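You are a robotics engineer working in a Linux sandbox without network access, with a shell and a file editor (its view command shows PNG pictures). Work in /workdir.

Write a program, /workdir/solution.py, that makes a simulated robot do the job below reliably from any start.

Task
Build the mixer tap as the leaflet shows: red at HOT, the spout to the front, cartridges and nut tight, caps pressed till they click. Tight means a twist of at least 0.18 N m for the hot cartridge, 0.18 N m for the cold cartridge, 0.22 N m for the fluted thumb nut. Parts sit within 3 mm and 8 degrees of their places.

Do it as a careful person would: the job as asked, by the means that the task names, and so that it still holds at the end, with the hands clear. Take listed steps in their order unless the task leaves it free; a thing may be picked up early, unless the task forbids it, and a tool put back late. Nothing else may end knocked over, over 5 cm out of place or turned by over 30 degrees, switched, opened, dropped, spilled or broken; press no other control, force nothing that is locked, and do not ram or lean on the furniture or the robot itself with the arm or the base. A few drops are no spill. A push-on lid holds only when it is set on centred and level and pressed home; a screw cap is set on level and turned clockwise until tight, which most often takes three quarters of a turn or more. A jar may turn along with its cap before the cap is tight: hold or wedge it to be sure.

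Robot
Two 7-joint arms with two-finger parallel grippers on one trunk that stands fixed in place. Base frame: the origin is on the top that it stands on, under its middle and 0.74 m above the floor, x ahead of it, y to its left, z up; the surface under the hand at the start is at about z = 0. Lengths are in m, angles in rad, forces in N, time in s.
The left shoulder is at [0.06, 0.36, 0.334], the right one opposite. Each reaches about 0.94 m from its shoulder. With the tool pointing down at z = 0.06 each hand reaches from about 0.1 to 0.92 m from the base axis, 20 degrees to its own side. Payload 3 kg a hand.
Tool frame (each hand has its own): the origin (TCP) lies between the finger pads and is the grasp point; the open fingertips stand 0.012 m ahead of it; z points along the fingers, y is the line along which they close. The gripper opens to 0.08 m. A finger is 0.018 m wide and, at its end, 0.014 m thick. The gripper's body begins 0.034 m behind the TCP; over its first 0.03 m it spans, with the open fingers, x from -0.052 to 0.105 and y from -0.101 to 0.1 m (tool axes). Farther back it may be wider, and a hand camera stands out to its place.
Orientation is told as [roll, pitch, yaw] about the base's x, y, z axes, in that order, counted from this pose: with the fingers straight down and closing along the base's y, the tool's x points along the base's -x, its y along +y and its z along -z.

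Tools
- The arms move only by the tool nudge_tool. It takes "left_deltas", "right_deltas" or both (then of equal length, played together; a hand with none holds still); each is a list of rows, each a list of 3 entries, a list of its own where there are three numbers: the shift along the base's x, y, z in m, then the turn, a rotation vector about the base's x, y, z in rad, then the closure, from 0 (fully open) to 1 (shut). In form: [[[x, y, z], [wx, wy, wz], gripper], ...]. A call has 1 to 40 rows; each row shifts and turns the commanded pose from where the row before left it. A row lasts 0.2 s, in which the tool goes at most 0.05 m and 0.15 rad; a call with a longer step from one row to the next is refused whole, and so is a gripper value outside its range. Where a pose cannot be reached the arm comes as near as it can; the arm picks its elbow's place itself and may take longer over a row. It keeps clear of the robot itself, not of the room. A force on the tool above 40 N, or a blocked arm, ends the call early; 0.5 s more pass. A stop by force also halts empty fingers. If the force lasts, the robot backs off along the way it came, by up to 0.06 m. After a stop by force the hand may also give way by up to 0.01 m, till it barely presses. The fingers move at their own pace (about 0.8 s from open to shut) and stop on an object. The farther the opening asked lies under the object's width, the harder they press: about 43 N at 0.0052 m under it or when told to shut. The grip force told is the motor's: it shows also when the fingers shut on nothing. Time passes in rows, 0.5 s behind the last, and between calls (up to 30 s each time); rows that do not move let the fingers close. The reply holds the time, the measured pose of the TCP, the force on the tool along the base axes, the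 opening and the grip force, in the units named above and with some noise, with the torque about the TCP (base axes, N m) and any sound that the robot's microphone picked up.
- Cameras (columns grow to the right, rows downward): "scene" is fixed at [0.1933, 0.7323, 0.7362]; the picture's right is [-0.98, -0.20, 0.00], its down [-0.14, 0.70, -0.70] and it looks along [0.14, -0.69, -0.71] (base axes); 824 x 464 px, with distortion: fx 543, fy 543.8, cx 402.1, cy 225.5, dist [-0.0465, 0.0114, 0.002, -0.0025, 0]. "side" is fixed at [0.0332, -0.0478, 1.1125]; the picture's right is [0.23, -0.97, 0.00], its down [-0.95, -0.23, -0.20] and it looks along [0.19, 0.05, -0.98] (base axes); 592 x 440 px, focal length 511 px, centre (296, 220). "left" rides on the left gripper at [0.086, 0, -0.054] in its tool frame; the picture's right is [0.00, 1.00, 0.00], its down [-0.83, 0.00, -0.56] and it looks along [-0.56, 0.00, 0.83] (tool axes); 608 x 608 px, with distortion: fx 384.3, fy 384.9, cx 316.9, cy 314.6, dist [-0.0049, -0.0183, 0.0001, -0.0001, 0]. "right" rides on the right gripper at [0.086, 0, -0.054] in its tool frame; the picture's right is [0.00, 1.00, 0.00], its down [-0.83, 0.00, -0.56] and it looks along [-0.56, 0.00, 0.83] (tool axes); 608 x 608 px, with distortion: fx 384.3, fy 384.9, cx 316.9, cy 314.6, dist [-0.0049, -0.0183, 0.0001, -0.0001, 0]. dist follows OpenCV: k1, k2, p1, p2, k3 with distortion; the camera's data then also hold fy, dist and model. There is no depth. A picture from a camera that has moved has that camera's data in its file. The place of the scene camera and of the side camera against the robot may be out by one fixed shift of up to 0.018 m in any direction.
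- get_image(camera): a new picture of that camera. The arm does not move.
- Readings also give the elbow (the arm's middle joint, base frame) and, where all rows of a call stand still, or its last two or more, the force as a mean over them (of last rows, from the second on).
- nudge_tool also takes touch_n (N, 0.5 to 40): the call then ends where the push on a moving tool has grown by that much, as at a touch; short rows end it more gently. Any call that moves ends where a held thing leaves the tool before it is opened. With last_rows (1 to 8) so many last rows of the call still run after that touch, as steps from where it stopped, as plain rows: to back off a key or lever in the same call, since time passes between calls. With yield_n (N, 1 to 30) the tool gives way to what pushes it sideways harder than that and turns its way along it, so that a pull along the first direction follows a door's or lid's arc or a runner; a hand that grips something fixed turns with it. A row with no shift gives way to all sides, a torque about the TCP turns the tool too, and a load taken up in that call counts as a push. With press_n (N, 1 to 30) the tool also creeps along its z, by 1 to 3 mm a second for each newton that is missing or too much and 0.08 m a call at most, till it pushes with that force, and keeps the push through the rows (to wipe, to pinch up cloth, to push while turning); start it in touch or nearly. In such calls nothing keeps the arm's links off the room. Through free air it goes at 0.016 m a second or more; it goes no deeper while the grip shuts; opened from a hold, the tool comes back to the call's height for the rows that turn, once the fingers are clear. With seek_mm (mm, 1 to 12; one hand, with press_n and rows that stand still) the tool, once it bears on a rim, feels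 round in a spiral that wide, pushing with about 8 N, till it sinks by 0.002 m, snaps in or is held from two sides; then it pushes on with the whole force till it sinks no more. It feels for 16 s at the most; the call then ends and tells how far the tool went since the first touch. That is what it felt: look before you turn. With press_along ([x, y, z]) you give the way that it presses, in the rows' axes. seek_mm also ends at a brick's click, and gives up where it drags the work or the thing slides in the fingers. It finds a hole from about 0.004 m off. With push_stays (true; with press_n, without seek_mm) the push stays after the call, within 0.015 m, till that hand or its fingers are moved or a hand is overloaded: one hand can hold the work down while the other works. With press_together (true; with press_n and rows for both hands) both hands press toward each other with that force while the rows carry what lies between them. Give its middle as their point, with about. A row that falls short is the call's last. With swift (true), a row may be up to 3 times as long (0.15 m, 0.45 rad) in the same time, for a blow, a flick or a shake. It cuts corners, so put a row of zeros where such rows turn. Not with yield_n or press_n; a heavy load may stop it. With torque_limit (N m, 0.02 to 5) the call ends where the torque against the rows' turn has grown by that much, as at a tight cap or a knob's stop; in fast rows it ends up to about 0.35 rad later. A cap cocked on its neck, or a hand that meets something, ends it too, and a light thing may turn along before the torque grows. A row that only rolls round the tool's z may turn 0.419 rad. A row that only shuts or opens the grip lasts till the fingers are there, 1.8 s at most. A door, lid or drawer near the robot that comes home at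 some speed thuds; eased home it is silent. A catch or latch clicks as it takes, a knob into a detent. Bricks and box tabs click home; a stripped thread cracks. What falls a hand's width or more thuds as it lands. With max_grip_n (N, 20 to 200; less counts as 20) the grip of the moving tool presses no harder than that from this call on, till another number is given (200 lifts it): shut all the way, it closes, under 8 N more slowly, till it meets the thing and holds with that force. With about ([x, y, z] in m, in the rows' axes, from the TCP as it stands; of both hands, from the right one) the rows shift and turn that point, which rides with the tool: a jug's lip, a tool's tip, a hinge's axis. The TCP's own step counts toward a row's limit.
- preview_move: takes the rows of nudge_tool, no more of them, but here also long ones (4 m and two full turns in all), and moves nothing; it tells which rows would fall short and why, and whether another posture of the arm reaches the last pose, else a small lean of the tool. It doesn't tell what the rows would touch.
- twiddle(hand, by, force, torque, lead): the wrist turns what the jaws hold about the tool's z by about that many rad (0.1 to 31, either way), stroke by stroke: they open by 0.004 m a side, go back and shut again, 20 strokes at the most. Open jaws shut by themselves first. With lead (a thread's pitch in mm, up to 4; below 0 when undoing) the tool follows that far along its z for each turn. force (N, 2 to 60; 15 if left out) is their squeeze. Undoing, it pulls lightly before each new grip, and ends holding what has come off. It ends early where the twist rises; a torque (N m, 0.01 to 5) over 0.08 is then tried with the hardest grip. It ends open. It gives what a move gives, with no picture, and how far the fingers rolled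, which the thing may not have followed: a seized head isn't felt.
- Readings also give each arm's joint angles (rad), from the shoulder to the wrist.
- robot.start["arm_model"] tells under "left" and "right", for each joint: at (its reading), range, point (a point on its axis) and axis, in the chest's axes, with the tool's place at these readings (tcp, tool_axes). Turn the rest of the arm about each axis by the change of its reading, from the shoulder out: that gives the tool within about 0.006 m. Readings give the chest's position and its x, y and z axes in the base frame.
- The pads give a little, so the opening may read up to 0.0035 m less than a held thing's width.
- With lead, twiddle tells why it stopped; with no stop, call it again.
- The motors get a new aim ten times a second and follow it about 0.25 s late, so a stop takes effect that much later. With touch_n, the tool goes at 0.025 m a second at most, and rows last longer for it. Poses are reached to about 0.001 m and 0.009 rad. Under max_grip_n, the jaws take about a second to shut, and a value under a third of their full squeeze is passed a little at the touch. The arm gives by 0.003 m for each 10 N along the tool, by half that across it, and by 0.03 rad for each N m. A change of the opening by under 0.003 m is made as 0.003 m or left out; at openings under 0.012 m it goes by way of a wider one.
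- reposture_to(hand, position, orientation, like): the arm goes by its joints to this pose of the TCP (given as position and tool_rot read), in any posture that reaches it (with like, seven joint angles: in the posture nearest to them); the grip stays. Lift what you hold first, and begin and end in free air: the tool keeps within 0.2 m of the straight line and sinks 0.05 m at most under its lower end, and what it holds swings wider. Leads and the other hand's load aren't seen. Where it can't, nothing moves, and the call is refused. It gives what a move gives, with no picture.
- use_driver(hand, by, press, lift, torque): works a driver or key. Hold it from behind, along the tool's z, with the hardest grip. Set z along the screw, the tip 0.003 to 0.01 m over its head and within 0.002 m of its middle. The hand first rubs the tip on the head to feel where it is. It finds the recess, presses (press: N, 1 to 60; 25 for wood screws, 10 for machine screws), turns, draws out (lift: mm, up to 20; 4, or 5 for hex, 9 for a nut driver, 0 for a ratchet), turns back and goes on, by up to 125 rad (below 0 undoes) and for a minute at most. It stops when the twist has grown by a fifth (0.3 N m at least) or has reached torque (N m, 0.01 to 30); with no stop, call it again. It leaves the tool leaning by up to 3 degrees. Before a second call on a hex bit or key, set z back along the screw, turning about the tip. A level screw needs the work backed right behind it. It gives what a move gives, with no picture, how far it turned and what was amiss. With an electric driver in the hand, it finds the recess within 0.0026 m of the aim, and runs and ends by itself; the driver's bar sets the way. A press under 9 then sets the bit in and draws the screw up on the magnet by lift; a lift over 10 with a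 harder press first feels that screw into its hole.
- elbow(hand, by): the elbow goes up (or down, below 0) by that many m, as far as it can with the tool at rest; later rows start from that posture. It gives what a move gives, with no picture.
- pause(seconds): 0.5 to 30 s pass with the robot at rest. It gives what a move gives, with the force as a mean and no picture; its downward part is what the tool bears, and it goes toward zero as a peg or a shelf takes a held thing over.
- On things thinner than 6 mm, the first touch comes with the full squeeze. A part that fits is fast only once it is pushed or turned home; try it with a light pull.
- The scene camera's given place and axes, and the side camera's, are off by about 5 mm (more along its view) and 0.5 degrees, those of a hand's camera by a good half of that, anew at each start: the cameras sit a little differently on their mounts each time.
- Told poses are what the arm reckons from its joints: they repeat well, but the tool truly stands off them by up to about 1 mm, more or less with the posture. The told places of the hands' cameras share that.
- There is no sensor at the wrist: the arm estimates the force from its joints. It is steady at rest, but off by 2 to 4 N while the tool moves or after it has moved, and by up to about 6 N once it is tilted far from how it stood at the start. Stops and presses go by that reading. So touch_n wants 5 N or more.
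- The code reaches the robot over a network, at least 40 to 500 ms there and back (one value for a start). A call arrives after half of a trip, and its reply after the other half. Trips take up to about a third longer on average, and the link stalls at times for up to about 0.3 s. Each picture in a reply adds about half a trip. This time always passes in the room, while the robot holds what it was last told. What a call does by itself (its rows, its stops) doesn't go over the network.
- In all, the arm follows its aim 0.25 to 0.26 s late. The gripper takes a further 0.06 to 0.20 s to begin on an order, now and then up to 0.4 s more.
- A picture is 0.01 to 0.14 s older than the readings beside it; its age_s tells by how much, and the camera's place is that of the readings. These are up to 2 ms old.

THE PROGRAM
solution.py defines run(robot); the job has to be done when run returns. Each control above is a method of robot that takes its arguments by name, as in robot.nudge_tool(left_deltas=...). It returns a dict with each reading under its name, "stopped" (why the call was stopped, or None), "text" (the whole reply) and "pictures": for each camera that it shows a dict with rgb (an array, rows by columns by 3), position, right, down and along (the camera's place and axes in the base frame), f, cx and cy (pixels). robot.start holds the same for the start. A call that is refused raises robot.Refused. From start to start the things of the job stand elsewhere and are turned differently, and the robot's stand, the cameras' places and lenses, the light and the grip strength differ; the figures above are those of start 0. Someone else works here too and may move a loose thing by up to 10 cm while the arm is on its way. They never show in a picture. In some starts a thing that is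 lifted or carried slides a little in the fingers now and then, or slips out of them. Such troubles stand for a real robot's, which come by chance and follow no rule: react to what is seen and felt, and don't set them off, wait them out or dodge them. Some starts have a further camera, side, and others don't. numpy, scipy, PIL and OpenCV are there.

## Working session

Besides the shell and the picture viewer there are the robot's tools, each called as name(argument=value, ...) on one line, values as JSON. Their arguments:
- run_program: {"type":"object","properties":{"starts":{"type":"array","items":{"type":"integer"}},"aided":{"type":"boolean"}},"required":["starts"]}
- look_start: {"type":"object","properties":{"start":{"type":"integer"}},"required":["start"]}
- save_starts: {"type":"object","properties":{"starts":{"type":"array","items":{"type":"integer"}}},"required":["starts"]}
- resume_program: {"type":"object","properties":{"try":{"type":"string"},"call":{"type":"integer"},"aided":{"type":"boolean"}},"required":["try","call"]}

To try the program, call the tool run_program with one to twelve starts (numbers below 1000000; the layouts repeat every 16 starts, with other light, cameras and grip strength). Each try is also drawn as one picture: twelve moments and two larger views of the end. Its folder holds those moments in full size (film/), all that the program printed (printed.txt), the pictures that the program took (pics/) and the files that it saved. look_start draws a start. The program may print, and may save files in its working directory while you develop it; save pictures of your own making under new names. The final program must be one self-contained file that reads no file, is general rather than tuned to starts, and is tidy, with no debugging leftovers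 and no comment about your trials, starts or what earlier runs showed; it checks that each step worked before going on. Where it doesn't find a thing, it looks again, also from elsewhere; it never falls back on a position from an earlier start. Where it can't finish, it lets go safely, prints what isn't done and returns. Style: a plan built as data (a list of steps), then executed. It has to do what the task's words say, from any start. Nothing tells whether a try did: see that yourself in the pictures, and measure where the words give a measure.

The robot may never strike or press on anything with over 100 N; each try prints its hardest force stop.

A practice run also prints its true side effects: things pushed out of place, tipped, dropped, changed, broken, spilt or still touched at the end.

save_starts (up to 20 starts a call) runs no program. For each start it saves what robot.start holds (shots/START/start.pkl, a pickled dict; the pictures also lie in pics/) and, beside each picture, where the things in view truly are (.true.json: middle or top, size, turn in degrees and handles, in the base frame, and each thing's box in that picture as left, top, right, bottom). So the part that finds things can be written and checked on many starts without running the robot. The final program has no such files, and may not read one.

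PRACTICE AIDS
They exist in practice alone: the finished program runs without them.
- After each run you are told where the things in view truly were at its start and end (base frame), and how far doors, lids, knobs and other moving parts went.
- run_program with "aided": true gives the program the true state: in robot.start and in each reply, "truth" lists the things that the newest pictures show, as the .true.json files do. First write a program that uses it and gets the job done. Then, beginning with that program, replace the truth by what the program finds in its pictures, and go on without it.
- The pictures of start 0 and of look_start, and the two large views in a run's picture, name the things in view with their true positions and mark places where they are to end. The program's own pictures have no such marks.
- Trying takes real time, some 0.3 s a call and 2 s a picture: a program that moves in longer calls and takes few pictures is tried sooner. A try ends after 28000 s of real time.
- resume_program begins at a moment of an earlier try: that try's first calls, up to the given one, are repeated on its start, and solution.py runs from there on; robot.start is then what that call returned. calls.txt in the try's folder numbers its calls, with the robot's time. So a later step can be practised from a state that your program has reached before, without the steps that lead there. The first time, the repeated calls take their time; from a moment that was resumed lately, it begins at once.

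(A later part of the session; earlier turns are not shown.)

```bash
cd /workdir && cat src/50_arm.py && cat dev/final.py && cat tmp/q32.py && cat dev/resume.py && ls runs 2>/dev/null | tail -30; ls
```

```text
# ---------------------------------------------------------------- the arms

class Link:
    """The robot, with its latest readings and the sounds it has heard."""

    def __init__(self, robot):
        self.robot = robot
        self.readings = robot.start
        self.sounds = []

    def call(self, name, **arguments):
        try:
            reply = getattr(self.robot, name)(**arguments)
        except self.robot.Refused as refusal:
            raise Trouble(f'{name} was refused: {refusal}') from refusal
        if 'left_position' in reply:
            self.readings = reply
            self.sounds += [line for line in reply['text'].splitlines() if line.startswith('heard')]
        return reply


class Arm:
    """One arm: where it is told to be, what it holds, and its moves."""

    def __init__(self, link, room, side):
        start = link.robot.start
        self.link, self.room, self.side = link, room, side
        self.chain = Chain(start['arm_model'][side], np.array(start['chest position']), start['chest axes'])
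        self.other = None
        self.mount = np.zeros(6)
        self.board = None
        self.hold = None
        self.way = None
        self.rests = {}
        self.opening = FULL_OPENING
        self.take_measured_pose()

    def read(self, name):
        return np.array(self.link.readings[f'{self.side}_{name}'])

    def measured_axes(self):
        return Rotation.from_euler('xyz', self.read('tool_rot')).as_matrix() @ FINGERS_DOWN

    def take_measured_pose(self):
        _, lean, yaw = self.read('tool_rot')
        self.pose = Pose(self.read('position'), yaw, lean)
        self.axes = self.measured_axes()

    def foot_height(self):
        return self.hold.foot_at(self.read('position'), self.measured_axes())[2]

    def bearing_to(self, xy):
        return bearing(xy[:2] - self.chain.shoulder[:2])

    # -- what is clear

    def gap_to_robot(self, hand, links, other_joints):
        """The least distance from the fixed parts of the robot, its shoulders and its other arm."""
        trunk = trunk_posts(self.room.shoulders)
        tcp, axes, _, _ = self.other.chain.forward(other_joints)
        others = np.vstack([self.other.chain.links(other_joints),
                            tcp + np.array([[0, 0.05, -0.05], [0, -0.05, -0.05]]) @ axes.T])
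        return np.min([
            gap_to_posts(hand, trunk),
            gap_to_posts(links[..., 6:, :], trunk[:2]) - LINK_RADIUS,
            norm(hand[..., None, :] - links[..., None, :5, :], axis=-1).min((-1, -2)) - LINK_RADIUS,
            norm(hand[..., None, :] - others, axis=-1).min((-1, -2)) - LINK_RADIUS - 0.025,
            norm(links[..., None, :] - others, axis=-1).min((-1, -2)) - 2 * LINK_RADIUS - 0.025], 0)

    def gap_of_wrist(self, joints):
        """For each posture, how far the wrist keeps above the table and from the things on it."""
        wrist = self.chain.links(joints)[..., -6:-1, :]
        return np.minimum(gap_to_posts(wrist, self.room.posts()), wrist[..., 2].min(-1)) - LINK_RADIUS

    def gaps(self, joints, other_joints=None):
        """For each posture, how far the arm and its load keep from the room and from the robot."""
        tcp, axes, _, _ = self.chain.forward(joints)
        surface = np.vstack([hand_surface(0.06, 0.022)] + ([self.hold.surface] if self.hold else []))
        hand = surface @ axes.swapaxes(-1, -2) + tcp[..., None, :]
        links = self.chain.links(joints)
        room = np.min([self.room.gap(hand), hand[..., 2].min(-1), self.gap_of_wrist(joints),
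                       self.room.gap_to_furniture(links[..., 3:, :]) - LINK_RADIUS], 0)
        if other_joints is None:
            other_joints = self.other.read('joint angles')
        return room, self.gap_to_robot(hand, links, other_joints)

    def posture(self, pose):
        """The easiest posture with the elbow up that reaches a pose, and its strain; (None, inf) without one."""
        joints = self.chain.inverse(pose)
        if len(joints):
            links = self.chain.links(joints)
            free = (links[:, 7, 2] > 0.38) & (abs(joints[:, 2]) < 0.8) & (abs(joints[:, 4]) < 1.5)
            free &= self.room.gap_to_furniture(links[:, 3:]) > LINK_RADIUS + 0.01
            strain = np.where(free, self.chain.strain(joints), np.inf)
            if strain.min() < 6:
                return joints[strain.argmin()], strain.min()
        return None, np.inf

    # -- straight moves

    def row(self, shift=(0, 0, 0), spin=(0, 0, 0)):
        return [[float(v) for v in shift], [float(v) for v in spin], float(1 - self.opening / FULL_OPENING)]

    def rows(self, start, axes, goal, step):
        shift, spin = difference(start, axes, goal)
        count = int(max(1, np.ceil(norm(shift) / step), np.ceil(norm(spin) / 0.14)))
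        return [self.row(shift / count, spin / count)] * count

    def nudge(self, rows, **options):
        return self.move('nudge_tool', **{f'{self.side}_deltas': rows}, **options)

    def move(self, name, **arguments):
        """Makes one call that moves this arm, and notes where a stop has left it."""
        reply = self.link.call(name, **arguments)
        if 'now the measured one' in reply['text']:
            self.take_measured_pose()
        if self.hold and (self.read('grip_force') < 8 or self.read('width') < self.hold.narrowest()):
            self.take_measured_pose()
            name, self.hold, self.room.fell_near = self.hold.kind.name, None, self.pose.at
            raise Dropped(f'the {name} slipped out of the {self.side} hand')
        return reply

    def can_glide(self, *poses):
        starts = [(self.pose.at, self.axes)] + [(pose.at, pose.axes) for pose in poses]
        rows = [self.row(*difference(*start, goal)) for start, goal in zip(starts, poses)]
        return 'fall short' not in self.link.call('preview_move', **{f'{self.side}_deltas': rows})['text']

    def glide(self, goal, step=0.04, **options):
        """Goes to a pose in a straight line. False where a touch or a limit ended the move early."""
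        start = self.pose
        way = goal.at - start.at
        rows = self.rows(start.at, self.axes, goal, max(step, norm(way) / 39))
        reply = self.nudge(rows, **options)
        if "on the row's line" in reply['text']:
            share = (self.read('position') - start.at) @ way / (way @ way)
            self.pose = Pose(start.at + share * way, start.yaw + share * wrap(goal.yaw - start.yaw),
                             start.lean + share * (goal.lean - start.lean))
        elif reply['stopped'] or 'out of reach' in reply['text'] or norm(self.read('position') - goal.at) > 0.015:
            self.take_measured_pose()
            return False
        else:
            self.pose = goal
        self.axes = self.pose.axes
        return self.pose is goal

    def feel(self, goal, force=6, step=3 * MM):
        """Goes gently to a pose until it meets that force. True where it got there."""
        return self.glide(goal, step, touch_n=force)

    def set_opening(self, opening, grip=200):
        if opening != self.opening:
            self.opening = opening
            self.nudge([self.row()], max_grip_n=grip)

    def leave(self):
        """Goes up into free air, by the way that it came down if it is still on it."""
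        way, self.way = self.way, None
        if way:
            self.glide(self.pose.level(max(self.pose.at[2], min(way.gate.at[2], way.pose.at[2] + LOOK_HEIGHT))), 0.02)
            self.glide(replace(way.gate, yaw=self.pose.yaw, lean=self.pose.lean))
        elif self.pose.at[2] < TRAVEL_HEIGHT - 2 * MM:
            self.glide(self.pose.level(TRAVEL_HEIGHT), 0.02)

    # -- carrying

    def low_ways(self, goal):
        """Chains of poses to over a goal, each only as high as the hand and its load need; the lowest first."""
        here, line, spin = self.pose, (goal.at - self.pose.at)[:2], wrap(goal.yaw - self.pose.yaw)
        surface = np.vstack([hand_surface(round(float(self.read('width')), 2), 0.013), self.hold.surface])
        ways = []
        for bow, spin in product((0, -0.06, 0.06, -0.13, 0.13), (spin, spin - 2 * np.pi * np.sign(spin))):
            shares = np.linspace(0, 1, int(np.clip(max((norm(line) + abs(bow)) / 0.015, abs(spin) / 0.12), 6, 36)))
            aside = bow * heading(bearing(line) + np.pi / 2)
            xy = here.at[:2] + np.outer(shares, line) + np.outer(np.sin(np.pi * shares ** 1.5), aside)
            yaws, leans = here.yaw + shares * spin, here.lean + shares * (goal.lean - here.lean)
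            points = surface @ attitude(yaws, leans).swapaxes(1, 2) + np.c_[xy, 0 * shares][:, None]
            needed = maximum_filter(CARRY_GAP - self.room.heights_over(points, CARRY_GAP), 3)
            needed[:2] = np.maximum(needed[:2], here.at[2] + CARRY_GAP)
            covered = np.r_[0, np.cumsum(norm(np.diff(xy, axis=0), axis=1))] + 0.05 * abs(spin) * shares
            z = np.max(needed - 2 * abs(covered - covered[:, None]), 1)
            z[0], z[-1] = max(z[0], here.at[2]), max(z[-1], goal.at[2])
            ways.append((z.mean() * covered[-1], [Pose(*entry) for entry in zip(np.c_[xy, z], yaws, leans)]))
        return [poses for _, poses in sorted(ways, key=lambda way: way[0])]

    def can_follow(self, poses):
        """Whether the arm can follow a chain of poses with ease, clear of the robot and the furniture."""
        postures, strains = zip(*(self.posture(poses[i]) for i in np.linspace(0, len(poses) - 1, 9).astype(int)))
        if max(strains) > min(6, max(2, strains[0] + 0.7, strains[-1] + 0.7)):
            return False
        postures = np.array(postures)
        if abs(np.diff(postures, axis=0)).max() > 1.3:
            return False
        between = np.linspace(postures[:-1], postures[1:], 4, axis=1).reshape(-1, 7)
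        hands = np.array([hand_surface(0.06, 0.022) @ pose.axes.T + pose.at for pose in poses])
        return all(gap.min() > min(0.015, gap[0] - MM, gap[-1] - MM)
                   for gap in (self.gaps(between)[1], self.room.gap_to_furniture(hands)))

    def carry(self, *goals):
        """Carries the load low to a pose, from which the arm reaches the further ones. False without a move."""
        for poses in islice(filter(self.can_follow, self.low_ways(goals[0])), 3):
            if self.can_glide(*poses, *goals):
                starts = [(self.pose.at, self.axes)] + [(pose.at, pose.axes) for pose in poses]
                rows = [row for start, pose in zip(starts, poses + [goals[0]]) for row in self.rows(*start, pose, 0.02)]
                self.way = None
                for first in range(0, len(rows), 40):
                    reply = self.nudge(rows[first:first + 40])
                    if reply['stopped'] or 'out of reach' in reply['text']:
                        self.take_measured_pose()
                        if 'left the tool' in reply['text']:  # it only gave in the grip, and is still held
                            return self.carry(*goals)
                        raise Trouble(f'the {self.side} arm was stopped on its way')
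                self.pose, self.axes = goals[0], goals[0].axes
                return True
        return False

    # -- moves through free air

    def routes(self, goal):
        """Lists of poses that end at the goal, the more direct ones first."""
        here = self.pose
        middle = Pose((here.at + goal.at) / 2, here.yaw + wrap(goal.yaw - here.yaw) / 2, (here.lean + goal.lean) / 2)
        yield [goal]
        for rise in (0.03, 0.1):
            yield [middle.moved(rise * UP), goal]
        outward = self.bearing_to(middle.at)
        ahead = Pose(point(self.chain.shoulder[:2] + 0.42 * heading(outward), 0.32), outward)
        high_here, high_goal = (pose.level(max(pose.at[2], 0.32)) for pose in (here, goal))
        yield from ([ahead, goal], [high_here, high_goal, goal], [high_here, ahead, goal], [ahead, high_goal, goal],
                    [high_here, ahead, high_goal, goal], [self.rest_pose(), goal])

    def checked(self, route):
        """The postures along a route if it is clear all the way, else None."""
        postures = [self.read('joint angles')] + [self.posture(pose)[0] for pose in route]
        if any(joints is None for joints in postures):
            return None
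        for start, end in zip(postures, postures[1:]):
            for gap, wanted in zip(self.gaps(np.linspace(start, end, 25)), (0.015, 0.025)):
                if gap.min() < min(wanted, gap[0] - MM, gap[-1] - MM):
                    return None
        return postures[1:]

    def travel(self, goal):
        """Goes through free air to a pose, by the first route that is clear and that the arm accepts."""
        for attempt in range(4):
            checked = ((route, self.checked(route)) for route in islice(self.routes(goal), attempt, None))
            legs = next((zip(route, postures) for route, postures in checked if postures), None)
            if legs and all(self.swing(*leg) for leg in legs):
                return
            higher = self.pose.moved(0.08 * UP)
            if not legs and not (higher.at[2] < 0.42 and self.can_glide(higher) and self.glide(higher)):
                break
        raise OutOfReach(f'the {self.side} arm finds no clear way')

    def swing(self, pose, joints):
        """Goes to a pose by the joints, or in a straight line where the arm refuses that. False without a move."""
        try:
            reply = self.move('reposture_to', hand=self.side, position=pose.at.tolist(), like=joints.tolist(),
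                              orientation=[0.0, float(pose.lean), float(wrap(pose.yaw))])
        except Dropped:
            raise
        except Trouble:
            near = abs(joints - self.read('joint angles')).max() < 1.2
            return near and self.can_glide(pose) and self.glide(pose)
        if reply['stopped']:
            raise Trouble(f'the {self.side} arm was stopped on its way')
        self.pose, self.axes = pose, pose.axes
        return True

    def rest_pose(self):
        """High up, and turned away from the other arm as far as there is room."""
        shoulder = self.chain.shoulder
        room = min(abs(side - shoulder[1]) for side in self.room.sides if side * shoulder[1] > 0)
        yaw = np.sign(shoulder[1]) * np.arcsin(np.clip((room - 0.2) / 0.38, 0, 0.7))
        return Pose(shoulder + point(0.38 * heading(yaw), 0.32), yaw)

    def resting_joints(self):
        pose = self.rest_pose()
        if pose.yaw not in self.rests:
            self.rests[pose.yaw] = self.posture(pose)[0]
        return self.rests[pose.yaw]

    def rest(self):
        if norm(self.pose.at - self.rest_pose().at) > 0.02:
            self.travel(self.rest_pose())

    # -- looking

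    def look(self):
        picture = self.link.call('get_image', camera=self.side)['pictures'][self.side]
        return View(picture, self.mount, float(self.read('width')), self, self.pose)

    def viewpoint(self, target, distance, turns, leans):
        """The easiest of these attitudes from which the camera can be aimed at a point, or None."""
        best, least = None, np.inf
        for rank, (yaw, lean) in enumerate(grid(self.bearing_to(target) + np.array(turns), leans)):
            if 0.15 * rank < least:
                pose = Pose(target - attitude(yaw, lean) @ (CAMERA_AT + distance * CAMERA_ALONG), yaw, lean)
                joints, strain = self.posture(pose)
                if strain + 0.15 * rank < least and min(self.gaps(joints)) > 0.025:
                    best, least = pose, strain + 0.15 * rank
        return best

    def look_at(self, target, distance, yaw=0.0, leans=STRAIGHT_DOWN):
        """A list with one view of a point, or an empty one where the camera cannot be brought there."""
        self.other.rest()
        pose = self.viewpoint(target, distance, yaw + np.array([0, -0.3, 0.3, -0.7, 0.7]), leans)
        if pose is None:
            return []
        try:
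            self.travel(pose)
        except Trouble:
            return []
        return [self.look()]


import glob,re,sys
s=''.join(open(f).read() for f in sorted(glob.glob('/workdir/src/*.py')))
out=[l for l in s.split('\n') if not re.match(r"\s*(note\(|tag\(|robot = Spy\(|robot\.close\(\))",l)]
s='\n'.join(out).rstrip('\n')+'\n'
assert not re.search(r'\b(note|tag|Spy)\(',s)
open(sys.argv[1] if len(sys.argv)>1 else '/workdir/solution.py','w').write(s); print(len(out),'lines')
import sys,re; sys.path.insert(0,'dev')
from log import *
for r in sorted(os.path.dirname(f) for p in sys.argv[1:] for f in glob.glob(f'runs/{p}*/log.pkl')):
    for e in load(r)[1:]:
        if e[0]=='call' and 'passed its limit' in e[4]['text']:
            t=e[4]['text']; print(r[5:],e[1],e[2],e[5],{k:v for k,v in e[3].items() if not k.endswith('deltas')},re.search(r'(in row \d+)?[^\n]*?limit (at \d+ N)',t[t.find('stopped'):]).group(2), re.findall(r'row \d+',t)[:1],[l for l in t.split('\n') if l.startswith('heard')])


def resume(done, fell=None, until=None, run=None):
    "Practice only: takes the first steps as done."
    steps = PLAN[1:done]
    class Again(Survey):
        def do(self, job):
            for arm in job.arms:
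                arm.opening = float(arm.read('width'))
            for arm in sorted(job.arms, key=lambda a: a.pose.at[2]):
                arm.leave()
            job.room.settle_round(job.find_board())
            job.calibrate(job.use(job.arms[0]))
            for s in steps:
                if isinstance(s, Fit):
                    job.room.fitted[s.seat, s.home] = Part(KINDS[s.part], point(job.room.board.seat(s.seat), s.home * MM), job.room.board.yaw + s.yaw)
                if isinstance(s, (Tighten, Press)):
                    job.topmost().foot[2] = s.home * MM
            job.survey()
            job.first_views = old_views(job, run); print(len(job.first_views), "old views")
            if fell is not None:
                job.room.fell_near = np.array(fell) * MM
    PLAN[:] = [Again()] + PLAN[done:until]


def old_views(job, run):
    import glob, json
    out = []
    for f in sorted(glob.glob(f'/workdir/runs/{run}/pics/0[0-5]*.json'))[1:]:
        c = json.load(open(f)); arm = next((a for a in job.arms if f.endswith(a.side + '.json')), None)
        if arm and '/000' not in f and 0.35 < c['position'][2] < 0.41:
            c['rgb'] = cv2.imread(f[:-4] + 'png')[:, :, ::-1]
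            v = View(c, arm.mount, 0.08, arm); at = v.from_tool(np.zeros(3))
            _, lean, yaw = Rotation.from_matrix((v.from_tool(np.eye(3)) - at).T @ FINGERS_DOWN).as_euler('xyz')
            v.pose = Pose(at, yaw, lean); out.append(v)
    return out
049_start47
050_start47
051_start47
052_start45
053_start54
053_start55
053_start56
053_start57
053_start58
053_start59
053_start60
053_start61
053_start62
053_start63
054_start100
054_start101
054_start102
054_start103
054_start104
054_start105
054_start106
054_start107
054_start108
054_start109
054_start110
054_start111
055_start103
056_start103
057_start103
058_start103
__pycache__
dev
pics
runs
shots
solution.py
src
start0
tmp
```

```bash
cd /workdir && cat src/70_job.py
```

```text
# ---------------------------------------------------------------- the job

class Job:
    """The two arms, the room, and the things that the steps are made of."""

    def __init__(self, robot):
        self.link = Link(robot)
        left, right = (robot.start[f'{side}_position'][1] for side in ('left', 'right'))
        self.room = Room((min(right - 0.12, -0.5), max(left + 0.12, 0.5)), np.array([[0.5, -1.0], [0.5, 1.0]]))
        self.arms = [Arm(self.link, self.room, side) for side in ('left', 'right')][::1 if left + right > 0 else -1]
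        self.arms[0].other, self.arms[1].other = self.arms[::-1]
        self.room.shoulders = [arm.chain.shoulder for arm in self.arms]
        self.refused = []
        self.first_views = []
        self.last_fall = None

    def use(self, arm):
        """Makes this the working arm, with the other out of its way."""
        self.arms = [arm, arm.other]
        arm.other.rest()
        return arm

    # -- finding

    def find_board(self):
        between = np.mean([self.link.robot.start[f'{arm.side}_position'][1] for arm in self.arms])
        for aside, yaw in grid([0, 0.2, -0.2], [0, 0.8]):
            target = np.array([0.34, between + aside, 0])
            for arm in self.arms:
                for view in arm.look_at(target, 0.44, yaw):
                    board = spot_board(view, target)
                    if board:
                        return board
        raise Trouble('the board does not show')

    def calibrate(self, arm):
        """Learns how an arm's camera sits, and where that arm finds the board."""
        board, views = self.room.board, []
        for along, distance, yaw, leans in (
                (0, 0.32, 0, (0.6, 0.45, 0.75, 0.3)), (0.05, 0.24, -1.4, (0, 0.15, 0.3)),
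                (-0.06, 0.24, -0.5, (0.6, 0.45, 0.75, 0.3)), (0.06, 0.24, 0.5, (0, 0.15, 0.3, 0.5)),
                (-0.05, 0.24, 1.5, (0.2, 0, 0.4)), (0, 0.24, 2.7, (0, 0.2))):
            tag(self, 'cal')
            views += arm.look_at(board.place([LABEL_AT[0], along, LABEL_AT[2]]), distance, yaw, leans)
        arm.mount, arm.board = fit_mount_and_board(views, board)
        self.room.board = arm.board
        note(self, 'mount', arm.side, arm.mount, (arm.board.xy, arm.board.yaw))

    def look_over(self, targets, distance, yaw=0.0, leans=STRAIGHT_DOWN):
        """Views of points on the table, each from the nearer arm if it can."""
        views, waiting = [], dict(enumerate(targets))
        for arm, nearer_only in zip(self.arms + self.arms[:1], (True, False, False)):
            if arm.board is None:
                self.calibrate(self.use(arm))
            tag(self, 'tile')
            for key, at in list(waiting.items()):
                if not nearer_only or norm(at - arm.chain.shoulder) <= norm(at - arm.other.chain.shoulder):
                    for view in self.use(arm).look_at(at, distance, yaw, leans):
                        views.append(view)
                        del waiting[key]
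        return views

    def look_round(self, target, distance, first):
        """Views of a point from three sides, the first at one of these leans; from farther off where it must be."""
        views = []
        for yaw, leans in ((0, first), (1.8, SLANTING), (-1.8, SLANTING)):
            views += self.look_over([target], distance, yaw, leans) or self.look_over([target], 0.39, yaw, leans)
        return views

    def loose(self):
        """How many parts of each kind are still to be fitted."""
        fitted = [part.kind for part in self.room.fitted.values()]
        return {kind: kind.count - fitted.count(kind) for kind in KINDS.values() if fitted.count(kind) < kind.count}

    def missing(self):
        return [kind for kind, count in self.loose().items() if len(self.room.of_kind(kind)) < count]

    def survey(self, shift=0.0, yaw=0.0):
        middle = self.room.board.xy[1]
        targets = [np.array([x, middle + y + shift, 0]) for y in (-0.39, -0.13, 0.13, 0.39) for x in (0.2, 0.5)]
        views = self.look_over(targets, 0.38, yaw)
        leaflet = None if self.room.racks else find_leaflet(views, self.room.board)
        if leaflet is not None:
            self.room.leaflet = leaflet
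        self.room.take_stock(views, Area([0.33, middle], TABLE_HALF, 1.5 * MM), self.loose())
        return views

    def sift(self, views, near, reach, changes=()):
        """Looks in some views for the missing parts, however they may lie, and measures its finds from close by."""
        room = self.room
        for kind in self.missing():
            ground = Ground(room, near, reach)
            guesses = [guess for guess in locate(room.discounted(views, kind, 0.5), kind, ground)
                       if all(norm((guess.middle - known.foot)[:2]) > 7 * MM for known in room.parts)]
            for guess in (guess for guess in guesses[:3] if guess.score > 0.7 * guesses[0].score > 0):
                close = self.look_round(guess.middle, 0.22, SLANTING)
                if len(close) > 1:
                    part = inspect(room.discounted(close, kind, 0.9), guess, ground)
                    part.score = pose_score(room.discounted(close, kind, 0.5), kind, ground, 0.6, True)(
                        part.middle[None], part.axes[None])[0] + newness(changes, part)
                    note(self, 'new', kind.name, part.score, newness(changes, part), part.middle)
                    note(self, 'sift', kind.name, guess.score, part.score, part.middle, np.degrees(part.tilt), part.foot, part.axes)
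                    if part.score > (0.72 if kind.height > 30 else 0.8):
                        room.parts.append(part.settled())
                        break
                    part.score -= 0.07 * np.log(np.max(reach) / NEAR_FALL)  # a wide search turns up more likenesses
                    room.doubtful.append(part)

    def search_round(self, near, upright):
        """Looks for what is missing round a place, where it may be taken to stand upright or not."""
        target = point(near, 0)
        if upright:
            views = self.look_over([target], 0.36, 0.6) + self.look_over([target], 0.3, -0.6)
            self.room.take_stock(views, Area(near[:2], 0.24, 1.5 * MM), self.loose())
        if self.missing():
            views = self.look_round(target, 0.34, STRAIGHT_DOWN)
            for reach in (FAR_FALL, NEAR_FALL):
                self.sift(views, near, reach)

    def look_again(self):
        """Views of what has changed between the known things since the first survey."""
        changes = []
        for earlier in self.first_views:
            with suppress(OutOfReach):
                arm = self.use(earlier.arm)
                arm.travel(earlier.pose)
                arm.set_opening(FULL_OPENING)
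                changes.append(Change(arm.look(), earlier))
        return replace(self.room, mirages=[]).discounted(changes, None, 0)

    def search(self):
        """Looks for what is missing over the whole table: among what has changed, and then from new sides."""
        if self.missing():
            middle, changes = [0.33, self.room.board.xy[1]], self.look_again()
            for part in self.room.doubtful:
                part.score += newness(changes, part)
            self.sift(changes, middle, TABLE_HALF, changes)
            for shift, yaw in takewhile(lambda _: self.missing(), ((0.06, 0.6), (-0.06, -0.6))):
                self.sift(self.survey(shift, yaw), middle, TABLE_HALF, changes)

    def find(self, kind):
        """The loose parts of a kind. Where one is missing it is looked for, and at worst the best guess is taken."""
        room = self.room
        if kind in self.missing():
            self.search()
        if kind in self.missing():
            guesses = [part for part in room.doubtful if part.kind is kind and part.score > 0.38]
            room.parts += sorted(guesses, key=lambda part: part.score)[-1:]
            room.mirages = [part for part in room.mirages if guesses and isinstance(part, Fallen)]
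        room.doubtful.clear()
        if not room.of_kind(kind):
            raise Trouble(f'no {kind.name} is to be seen')
        return room.of_kind(kind)

    # -- taking

    def come_down(self, way):
        """Goes to an approach's gate, and makes sure that the arm reaches its pose from there."""
        arm = self.use(way.arm)
        self.refused.append(way)
        arm.travel(way.gate)
        if not arm.can_glide(way.pose.level(min(way.gate.at[2], way.pose.at[2] + LOOK_HEIGHT)), way.pose):
            raise OutOfReach(f'the {arm.side} arm cannot reach down there')
        self.refused.pop()
        arm.way = way

    def lose(self, part, why):
        """Forgets where a part was taken to be, so that it is looked for again."""
        self.room.parts.remove(part)
        if isinstance(part, Fallen):
            self.room.fell_near = part.middle
        else:
            self.room.lost_near = part.foot
        raise Trouble(why)

    def look_closely(self, arm, part, hold):
        """Measures an upright part from just over it, and returns the pose at which to take it."""
        tag(self, 'pre ' + part.kind.name)
        view = arm.look()
        seen = refine(view, refine(view, part, 0.008), 1.5 * MM, 0, 0.15)
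        note(self, 'pre', part.kind.name, part.foot, part.yaw, seen.foot, seen.yaw, seen.score, face_shows(view, seen))
        if face_shows(view, seen) < (0.13 if part.kind.tint is dark and not part.foot[2] else 0.3):
            self.room.mirages.append(part)
            self.lose(part, f'the {part.kind.name} is not where it was')
        part.foot, part.yaw = seen.foot, seen.yaw
        pose = hold.pose(part.foot, part.yaw)
        if self.room.gap(hand_at(pose, arm.opening), passed_round(part)) < 0:
            raise Trouble(f'the {part.kind.name} lies otherwise than it seemed')
        return pose

    def take(self, part, way, hold):
        """Closes the jaws on a part as planned."""
        arm, kind, upright = way.arm, part.kind, isinstance(part, Part)
        self.use(arm).set_opening(way.opening)
        self.come_down(way)
        arm.feel(way.pose.moved(LOOK_HEIGHT * UP), 8, 0.02)
        pose = self.look_closely(arm, part, hold) if upright else way.pose
        self.refused.append(way)
        arm.glide(pose.moved(0.03 * UP + max(0, kind.height * MM - pose.at[2] + part.foot[2]) * UP * 0.5), 0.02)
        if not self.reach(arm, pose, 2 if upright else max(2, 0.1 * kind.height)):
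            self.lose(part, f'the hand met something on its way down to the {kind.name}')
        arm.set_opening(0.0, kind.grip)
        if not hold.fits(arm.read('width')) or arm.read('grip_force') < 8:
            self.room.mirages += [] if upright or arm.read('width') > hold.narrowest() else [part]
            arm.set_opening(way.opening)
            self.lose(part, f'the jaws did not close on the {kind.name} as they should')
        self.refused.pop()
        self.room.parts.remove(part)
        self.room.mirages = [other for other in self.room.mirages if other.kind is not kind]
        foot = (part.foot - arm.read('position')) @ arm.measured_axes() * [1, 0, 1]
        arm.hold = replace(hold, foot=foot) if upright else hold
        return arm

    @staticmethod
    def reach(arm, pose, slack=2):
        """Goes gently down to a pose. False where something stops the hand more than so many mm above it."""
        return any(arm.feel(pose, step=step) or arm.read('position')[2] < pose.at[2] + slack * MM
                   for step in (4 * MM, 2 * MM))

    # -- setting down

    def deliver(self, arm, goal):
        """Sets the held part at its goal and lets go. Returns the part as it then stands."""
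        hold, name, home = arm.hold, arm.hold.kind.name, goal.foot(arm, goal.home)
        if hold.kind.squashed and arm.read('width') < (hold.kind.width - 2) * MM:  # it drops home as it springs round
            goal = replace(goal, home=goal.entry + MM, caught=goal.entry + 4 * MM)
        way = delivery(arm, hold, goal, self.refused)
        if way is None:
            raise Trouble(f'the {arm.side} hand cannot bring the {name} to its place')
        low = hold.foot_at(way.pose.at, way.pose.axes)[2]
        over = way.pose.moved((goal.entry + 6 * MM - low) * UP)
        tag(self, 'carry ' + name)
        if not arm.carry(over, way.pose):
            note(self, 'high', name)
            arm.leave()
            self.come_down(way)
            arm.glide(over, 0.02)
        arm.way = way
        tag(self, 'insert ' + name)
        self.insert(arm, way.pose, goal)
        height = arm.foot_height()
        note(self, 'in', name, height, low)
        if height > goal.caught and goal.entry > goal.home and arm.feel(arm.pose.moved(5 * MM * UP), 8, MM):
            arm.hold = replace(hold, loose=hold.loose or bool(hold.kind.under))  # it may be upside down
            raise Trouble(f'the {name} did not go onto its place')
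        upright = Part(hold.kind, home, way.pose.yaw + hold.twist)
        part = hold.fallen.moved(arm.pose.at, arm.axes) if hold.fallen else upright
        arm.hold = None
        arm.set_opening(way.opening)
        arm.glide(arm.pose.level(max(way.pose.at[2] + 0.04, goal.entry + 0.03)), 0.02)
        return part

    @staticmethod
    def insert(arm, pose, goal):
        """Lowers the held part to a pose, and feels for the way where it catches on a rim."""
        low = arm.hold.foot_at(pose.at, pose.axes)[2]
        arm.feel(pose.moved(-0.5 * MM * UP), step=2 * MM)
        if goal.push:
            arm.feel(pose.moved(-4.5 * MM * UP), goal.push, 1.5 * MM)
        elif arm.foot_height() > low + 2 * MM:
            arm.feel(pose.moved(-0.5 * MM * UP), 9, 1.5 * MM)
        if arm.foot_height() > min(goal.caught, low + 3 * MM) and goal.entry > goal.home:
            arm.nudge([arm.row()] * 3, press_n=10, seek_mm=4, press_along=[0, 0, -1])
            arm.take_measured_pose()
            if arm.foot_height() > low + MM:
                arm.feel(arm.pose.moved((low - arm.foot_height()) * UP), max(9, goal.push), 1.5 * MM)

    def put_aside(self, arm, spared=()):
        """Stands the held part on the bare table, off some spared ground, where it is easy to take again."""
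        kind, loose, room = arm.hold.kind, arm.hold.loose, self.room
        home = max(0.0, MM - hand_at(arm.hold.pose(np.zeros(3), 0), arm.hold.openings()[1])[:, 2].min())
        area = Area([0.41, room.board.xy[1]], (0.21, 0.54), 0.03)
        feet = area.points(0.0)[room.open_table(area)].astype(float)
        own, other = (norm(feet[:, :2] - one.chain.shoulder[:2], axis=1) for one in (arm, arm.other))
        feet = feet[(own > 0.3) & (own < 0.7) & (other > 0.25)]
        free = np.minimum(gap_to_posts(feet[:, None], [*room.posts(), *spared]),
                          room.gap_to_furniture(feet[:, None]) - 0.02)
        handy = np.minimum(free, 0.11) - 0.1 * norm(feet - arm.pose.level(0).at, axis=1)
        for suits, foot in product((righting_test(self.arms, arm.hold), None), feet[np.argsort(-handy)[:60]]):
            covered = {yaw: foot + kind.footprint(yaw) for yaw in np.arange(18) * np.pi / 9}
            yaws = [yaw for yaw, points in covered.items()
                    if min(room.gap(points), gap_to_posts(points, spared)) > 0.02]
            yaws = [yaw for yaw in yaws if not suits or suits(foot, yaw)]
            goal = Goal(lambda _: foot[:2], home, home + 6 * MM, home, yaws)
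            if delivery(arm, arm.hold, goal, self.refused):
                part = self.deliver(arm, goal)
                arm.leave()
                if isinstance(part, Fallen) and kind.under and part.on_edge():  # no picture tells which face is its top
                    room.parts.append(part.on_edge())
                else:
                    self.search_round(foot, upright=not loose)
                return
        raise Trouble('there is no free place on the table')

    def make_room(self, part):
        """Puts aside a neighbour that keeps the hands from a part."""
        def way_without(*others):
            room.parts = [one for one in everything if one not in others]
            way, _ = choose_grasp(self.arms, part, None, self.refused)
            room.parts = everything
            return way

        room, everything = self.room, self.room.parts
        near = [other for other in everything
                if other is not part and gap_to_posts(part.foot[None], other.posts()) < 0.16]
        freed = way_without(*near)
        if freed:
            near.sort(key=lambda other: gap_to_posts(hand_at(freed.pose, freed.opening), other.posts()))
            for other in chain(filter(way_without, near), near):
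                way, hold = choose_grasp(self.arms, other, None, self.refused)
                if way:
                    return self.put_aside(self.take(other, way, hold), [post(part.foot, 0.14, 1.0)])
        why = f'no hand can get at the {part.kind.name}'
        if not self.refused:
            room.mirages.append(part)
            self.lose(part, why)
        self.refused.clear()
        raise Trouble(why)

    def fetch(self, kind, goal):
        """The arm that holds a part of this kind so that it can bring it to the goal."""
        for _ in range(6):
            parts = sorted(self.find(kind), key=lambda part: norm(part.foot[:2] - goal.spot(self.arms[0])))
            fallen = [(None, part) for part in parts if isinstance(part, Fallen)]
            standing = [part for part in parts if isinstance(part, Part)]
            for wanted, part in chain(fallen, product((goal, None), standing)):
                way, hold = choose_grasp(self.arms, part, wanted, self.refused)
                if way:
                    note(self, 'plan', kind.name, way.arm.side, way.pose, way.opening, way.cost, wanted is None)
                    arm = self.take(part, way, hold)
                    if wanted:
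                        return arm
                    self.put_aside(arm)
                    break
            else:
                self.make_room(parts[0])
        for part in self.room.of_kind(kind):
            if isinstance(part, Fallen):
                self.room.mirages.append(part)
                self.lose(part, f'what looks like the {kind.name} does not come to stand')
        raise Trouble(f'no hand can bring the {kind.name} to its place')

    # -- working on the tap

    def topmost(self):
        return list(self.room.fitted.values())[-1]

    def unseat(self, why):
        """Counts the part that was fitted last as loose again, where it stands."""
        self.room.parts.append(self.room.fitted.popitem()[1])
        raise Undone(why)

    def stand_over(self, spot, yaws, opening, around, extra=lambda way: 0):
        """Brings a hand, fingers straight down, to over a spot (as its arm finds it) where it works on some parts."""
        ways = [approach(arm, Pose(spot(arm), yaw), [opening], around) for arm in self.arms for yaw in yaws]
        way = cheapest((way for way in ways if way and not like_any(way.arm, way.pose, self.refused)),
                       lambda way: extra(way) + 0.3 * (way.arm is not self.arms[0]))
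        if way is None:
            self.refused.clear()
            raise Trouble('no hand reaches the place')
        self.use(way.arm).set_opening(opening)
        self.come_down(way)
        return way

    def pinch(self, spot, yaw, opening, around, grip=200):
        """Shuts and opens the jaws at a spot, which centres what is between them. False where they don't come down."""
        way = self.stand_over(spot, [yaw, yaw + np.pi], opening, around)
        arm = way.arm
        arm.glide(way.pose.moved(0.03 * UP), 0.02)
        down = self.reach(arm, way.pose)
        if down:
            arm.set_opening(0.0, grip)
            note(self, 'pinch', arm.read('width'))
            arm.set_opening(float(arm.read('width')) + 0.015)
        arm.glide(way.pose.moved(0.045 * UP), 0.02)
        return down

    def touch_top(self, seat, highest, lowest, opening):
        """The height at which the fingertips meet something on a seat; None where they meet nothing."""
        way = self.stand_over(lambda arm: point(arm.board.seat(seat), lowest + FINGERTIPS),
                              self.room.board.yaw + np.arange(8) * np.pi / 4, opening, self.stack(seat))
        arm = way.arm
        arm.feel(way.pose.level(highest + FINGERTIPS), 8, 0.02)
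        arm.feel(way.pose.moved(-2 * MM * UP), 9, 2 * MM)
        height = arm.read('position')[2] - FINGERTIPS
        arm.glide(arm.pose.moved(0.04 * UP), 0.02)
        return height if height > lowest else None

    def fallen_home(self, kind, seat, goal):
        """A part that has slipped over a seat and is found to have fallen onto it as it should, or None."""
        room, xy = self.room, self.room.board.seat(seat)
        near, self.last_fall = self.last_fall, None
        there = [part for part in room.of_kind(kind) if isinstance(part, Fallen) and norm(part.foot[:2] - xy) < 5 * MM]
        if near is None or norm(near[:2] - xy) > 0.04 or not (there or kind in self.missing()):
            return None
        room.parts = [part for part in room.parts if part not in there]
        top = (kind.face if kind.flats else kind.height) * MM
        seated = Part(kind, goal.foot(self.arms[0], goal.home), goal.yaws[0])
        if goal.entry > goal.home + top + 0.04:  # too deep beside the post for the fingertips
            return seated if ring_sits(self.look_round(seated.foot, 0.22, SLANTING), seated.foot) else None
        through_it = [radius for radius, end in SEAT_PROFILES[seat] if end * MM > goal.home + top - 2 * MM]
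        inside = max(through_it + [4]) + 2.5
        height = self.touch_top(seat, goal.entry + top + 0.013, goal.home + top - 3 * MM, 2 * inside * MM)
        note(self, 'felt', kind.name, height and height - top)
        if height and height - top < (goal.caught + MM if goal.push else goal.home + 2.5 * MM):
            return seated
        self.arms[0].leave()
        room.parts += there or ([Part(kind, goal.foot(self.arms[0], height - top), goal.yaws[0])] if height else [])
        return None

    def stack(self, seat):
        return [part for (where, _), part in self.room.fitted.items() if where == seat]

    # -- after a trouble

    def recover(self):
        """Brings the working hand up empty, with what it held put aside, and looks for what was lost."""
        arm = self.arms[0]
        if arm.hold:
            self.put_aside(arm)
        if arm.read('grip_force') > 8 and arm.read('width') > 0.5 * MM:  # what has slid may still hang in the jaws
            arm.set_opening(min(FULL_OPENING, float(arm.read('width')) + 0.015))
        arm.leave()
        fell, lost = self.room.fell_near, self.room.lost_near
        self.room.fell_near = self.room.lost_near = None
        if fell is not None:
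            self.last_fall = fell
            self.search_round(fell, upright=False)
        if lost is not None:
            self.search_round(lost, upright=True)

    def finish(self):
        """Lets go of what is still held, on whatever is under it, and takes the hands away."""
        for arm in self.arms:
            with suppress(Trouble):
                if arm.hold:
                    arm.feel(arm.pose.moved(-arm.foot_height() * UP), step=5 * MM)
                    opening, arm.hold = arm.hold.openings()[1], None
                    arm.set_opening(opening)
            arm.hold = None
            with suppress(Trouble):
                arm.leave()
                arm.rest()
```

```bash
cd /workdir && cat dev/log.py dev/show.py dev/notes.py dev/spy.py dev/mk.sh dev/ed.py; export OMP_NUM_THREADS=1; python tmp/q32.py 053 04 2>&1 | tail -60; sed -n 322,340p runs/054_start103/calls.txt | cut -c1-260
```

```text
import pickle,glob,numpy as np,cv2,os
np.set_printoptions(precision=3,suppress=True,linewidth=170)
def load(run):
    out=[]
    with open(sorted(glob.glob(f'/workdir/runs/{run}*/log.pkl'),key=len)[0] if '/' not in run else run+'/log.pkl','rb') as f:
        while True:
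            try: out.append(pickle.load(f))
            except Exception: break
    return out
def pic(e):
    p=dict(list(e[4]['pictures'].values())[0]); p['rgb']=np.ascontiguousarray(cv2.imdecode(p['rgb'],1)[:,:,::-1]); return p
def shots(L,tag=None):
    "(entry, side, picture, state) for each picture"
    last=L[0][1]; out=[]
    for e in L:
        if e[0]!='call': continue
        if 'left_position' in e[4]: last=e[4]
        if e[2]=='get_image' and (tag is None or e[5].startswith(tag)): out.append((e,e[3]['camera'],pic(e),last))
    return out
def code(*parts):
    G={}
    for f in sorted(glob.glob('/workdir/src/*.py')): exec(compile(open(f).read(),f,'exec'),G)
    return G
import sys; sys.path.insert(0,'/workdir/dev')
from data import *
def brief(run,a=0,b=10**9,calls=True):
    L=load(run); n=0
    for e in L[1:]:
        if e[0] in('call','refused'): n=e[1]
        if not a<=n<=b: continue
        if e[0]=='note': print('   NOTE',*[np.round(x,4) if isinstance(x,(float,np.ndarray)) else x for x in e[1:]])
        elif e[0]=='refused': print(n,'REFUSED',e[2],e[4][:150])
        elif calls:
            r=e[4]; kw=e[3]; side=kw.get('hand') or kw.get('camera') or ('left' if 'left_deltas' in kw else 'right')
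            extra=[l[:110] for l in r['text'].split('\n') if l.startswith(('stopped','heard','the ','fingers','left hand','right hand'))]
            opts={k:v for k,v in kw.items() if k in('touch_n','press_n','seek_mm')}
            if 'left_position' in r: print(n,f"{r['time_s']:.0f}s",e[2][:5],side[0],e[5],opts or '',(np.array(r[side+'_position'])*1000).round(1).tolist(),r[side+'_tool_rot'],'F',r[side+'_force'],'w',r[side+'_width'],r[side+'_grip_force'],*extra)
            else: print(n,e[2],side[0],e[5],*extra)
if __name__=='__main__': brief(sys.argv[1],*map(int,sys.argv[2:]))
import sys; sys.path.insert(0,'/workdir/dev')
from log import *
from data import NAMES
def notes(run,a=0,b=10**9):
    L=load(run); n=0; T=[]; r=lambda v:(np.array(v)*1e3).round().astype(int).tolist()
    def truth(name,at):
        c=[t for t in T if NAMES.get(t['name'],'').split()[-1:]==name.split()[-1:]]
        if not c: return ''
        t=min(c,key=lambda t:np.linalg.norm(np.subtract(t['centre'],at)[:2])); return f"| true {r(t['centre'])} t{t['tilt']}"
    for e in L[1:]:
        if e[0] in('call','refused'): n=e[1]
        if e[0]=='call' and e[4].get('truth'): T=e[4]['truth']
        if not a<=n<=b: continue
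        if e[0]=='call' and e[4].get('stopped') and 'passed its limit' in e[4]['stopped']: print(n,'FORCE',e[5],e[4]['stopped'][50:90])
        if e[0]!='note': continue
        k=e[1]
        if k=='sift': print(n,f'sift {e[2]} {e[3]:.2f}>{e[4]:.2f} {r(e[5])} t{e[6]:.0f}',truth(e[2],e[5]))
        elif k=='new' and e[4]: print(n,'  new %.2f'%e[4])
        elif k=='plan': print(n,f"plan {e[2]} {e[3]} {r(e[4]['at'])} yaw {e[4]['yaw']:.1f} lean {e[4]['lean']}",'ASIDE' if e[7] else '')
        elif k=='pre' and (e[8]<0.6 or np.linalg.norm(e[3]-e[5])>0.003): print(n,f'pre {e[2]} {r(e[3])} {r(e[5])} face {e[8]:.2f}',truth(e[2],e[5]))
        elif k=='in' : print(n,f'in {e[2]} {e[3]*1e3:.1f}/{e[4]*1e3:.1f}')
        elif k=='trouble': print(n,'TROUBLE',e[3])
        elif k in('drop','felt','high','aside','gauge','pinch'): print(n,*e[1:])
if __name__=='__main__': notes(sys.argv[1],*map(int,sys.argv[2:]))
import pickle as _pk, time as _time
def _plain(x):
    if hasattr(x, '__dataclass_fields__'):
        return x.name if isinstance(x, Kind) else {k: _plain(getattr(x, k)) for k in x.__dataclass_fields__}
    if isinstance(x, (list, tuple)): return [_plain(v) for v in x]
    return x.copy() if isinstance(x, np.ndarray) else x
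def note(job, *a): job.link.robot.note(*_plain(a))
def tag(job, t): job.link.robot.tag = t
class Spy:
    def __init__(s, robot):
        s.r = robot; s.start = robot.start; s.Refused = robot.Refused; s.tag = ''; s.n = 0; s.last = robot.start
        s.f = open('log.pkl', 'wb'); s.t0 = _time.time()
        _pk.dump(('start', {k: v for k, v in robot.start.items() if k != 'pictures'}), s.f)
    def note(s, *a): _pk.dump(('note', *a), s.f); s.f.flush()
    def close(s): s.f.flush(); print('real', round(_time.time() - s.t0), 'cpu', round(_time.process_time()))
    def __getattr__(s, name):
        def call(**kw):
            s.n += 1
            try: r = getattr(s.r, name)(**kw)
            except s.Refused as e:
                _pk.dump(('refused', s.n, name, kw, str(e)), s.f); raise
            d = dict(r)
            if d.get('pictures'):
                d['pictures'] = {c: {**p, 'rgb': cv2.imencode('.jpg', p['rgb'][:, :, ::-1], [cv2.IMWRITE_JPEG_QUALITY, 98, cv2.IMWRITE_JPEG_SAMPLING_FACTOR, cv2.IMWRITE_JPEG_SAMPLING_FACTOR_444])[1]} for c, p in d['pictures'].items()}
            if 'left_position' in r: s.last = r
            _pk.dump(('call', s.n, name, kw, d, s.tag, _time.time() - s.t0), s.f); s.f.flush()
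            return r
        return call


#!/bin/bash
cd /workdir; cat src/00_head.py dev/spy.py $(ls src/*.py | tail -n +2) > solution.py; python -m py_compile solution.py && wc -l solution.py
def edit(p,*pairs):
    s=open('/workdir/src/'+p).read()
    for a,b in pairs:
        if isinstance(a,tuple):
            i=s.index(a[0]); j=s.index(a[1],i) if a[1] else len(s); s=s[:i]+b+s[j:]
        else:
            assert s.count(a)==1,(p,a,s.count(a)); s=s.replace(a,b)
    open('/workdir/src/'+p,'w').write(s)
040_start18 387 nudge_tool press handle {} at 40 N ['row 1'] []
040_start19 376 nudge_tool press handle {} at 40 N ['row 1'] []
041_start14 164 nudge_tool insert hot cartridge {'touch_n': 6} at 40 N ['row 7'] []
041_start22 111 nudge_tool insert seal {'touch_n': 6} at 40 N ['row 6'] []
041_start3 127 nudge_tool insert seal {'touch_n': 6} at 40 N ['row 6'] []
041_start3 355 nudge_tool press handle {} at 40 N ['row 1'] []
041_start3 380 nudge_tool press handle {'touch_n': 6} at 40 N ['row 13'] []
041_start3 382 nudge_tool press handle {'touch_n': 14} at 40 N ['row 5'] []
041_start9 506 nudge_tool insert blue cap {'max_grip_n': 200} at 40 N ['row 1'] []
043_start42 627 nudge_tool tile {} at 40 N ['row 2'] []
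043_start42 870 nudge_tool tile {'touch_n': 6} at 40 N ['row 5'] []
043_start42 1109 nudge_tool tile {'touch_n': 6} at 40 N ['row 5'] []
047_start46 332 nudge_tool carry bell {} at 50 N ['row 1'] []
047_start46 438 nudge_tool press handle {} at 40 N ['row 1'] []
047_start47 493 nudge_tool press handle {'touch_n': 6} at 40 N ['row 13'] []
047_start52 476 nudge_tool press handle {} at 40 N ['row 1'] []
047_start52 477 nudge_tool press handle {} at 40 N ['row 1'] []
047_start52 528 nudge_tool press handle {'touch_n': 6} at 40 N ['row 12'] []
053_start57 344 nudge_tool press handle {'touch_n': 27} at 40 N ['row 5'] []
322 741.7 s nudge_tool
323 743.3 s nudge_tool
324 749.5 s reposture_to
325 749.7 s preview_move
326 750.8 s nudge_tool
327 753.4 s nudge_tool
328 754.3 s nudge_tool
329 757.0 s nudge_tool
330 757.9 s nudge_tool
331 762.4 s nudge_tool
332 763.2 s nudge_tool
333 764.5 s nudge_tool
334 765.4 s nudge_tool
335 766.9 s nudge_tool
336 770.1 s reposture_to
337 770.2 s preview_move
338 774.6 s nudge_tool
339 774.8 s get_image
340 776.1 s nudge_tool
```

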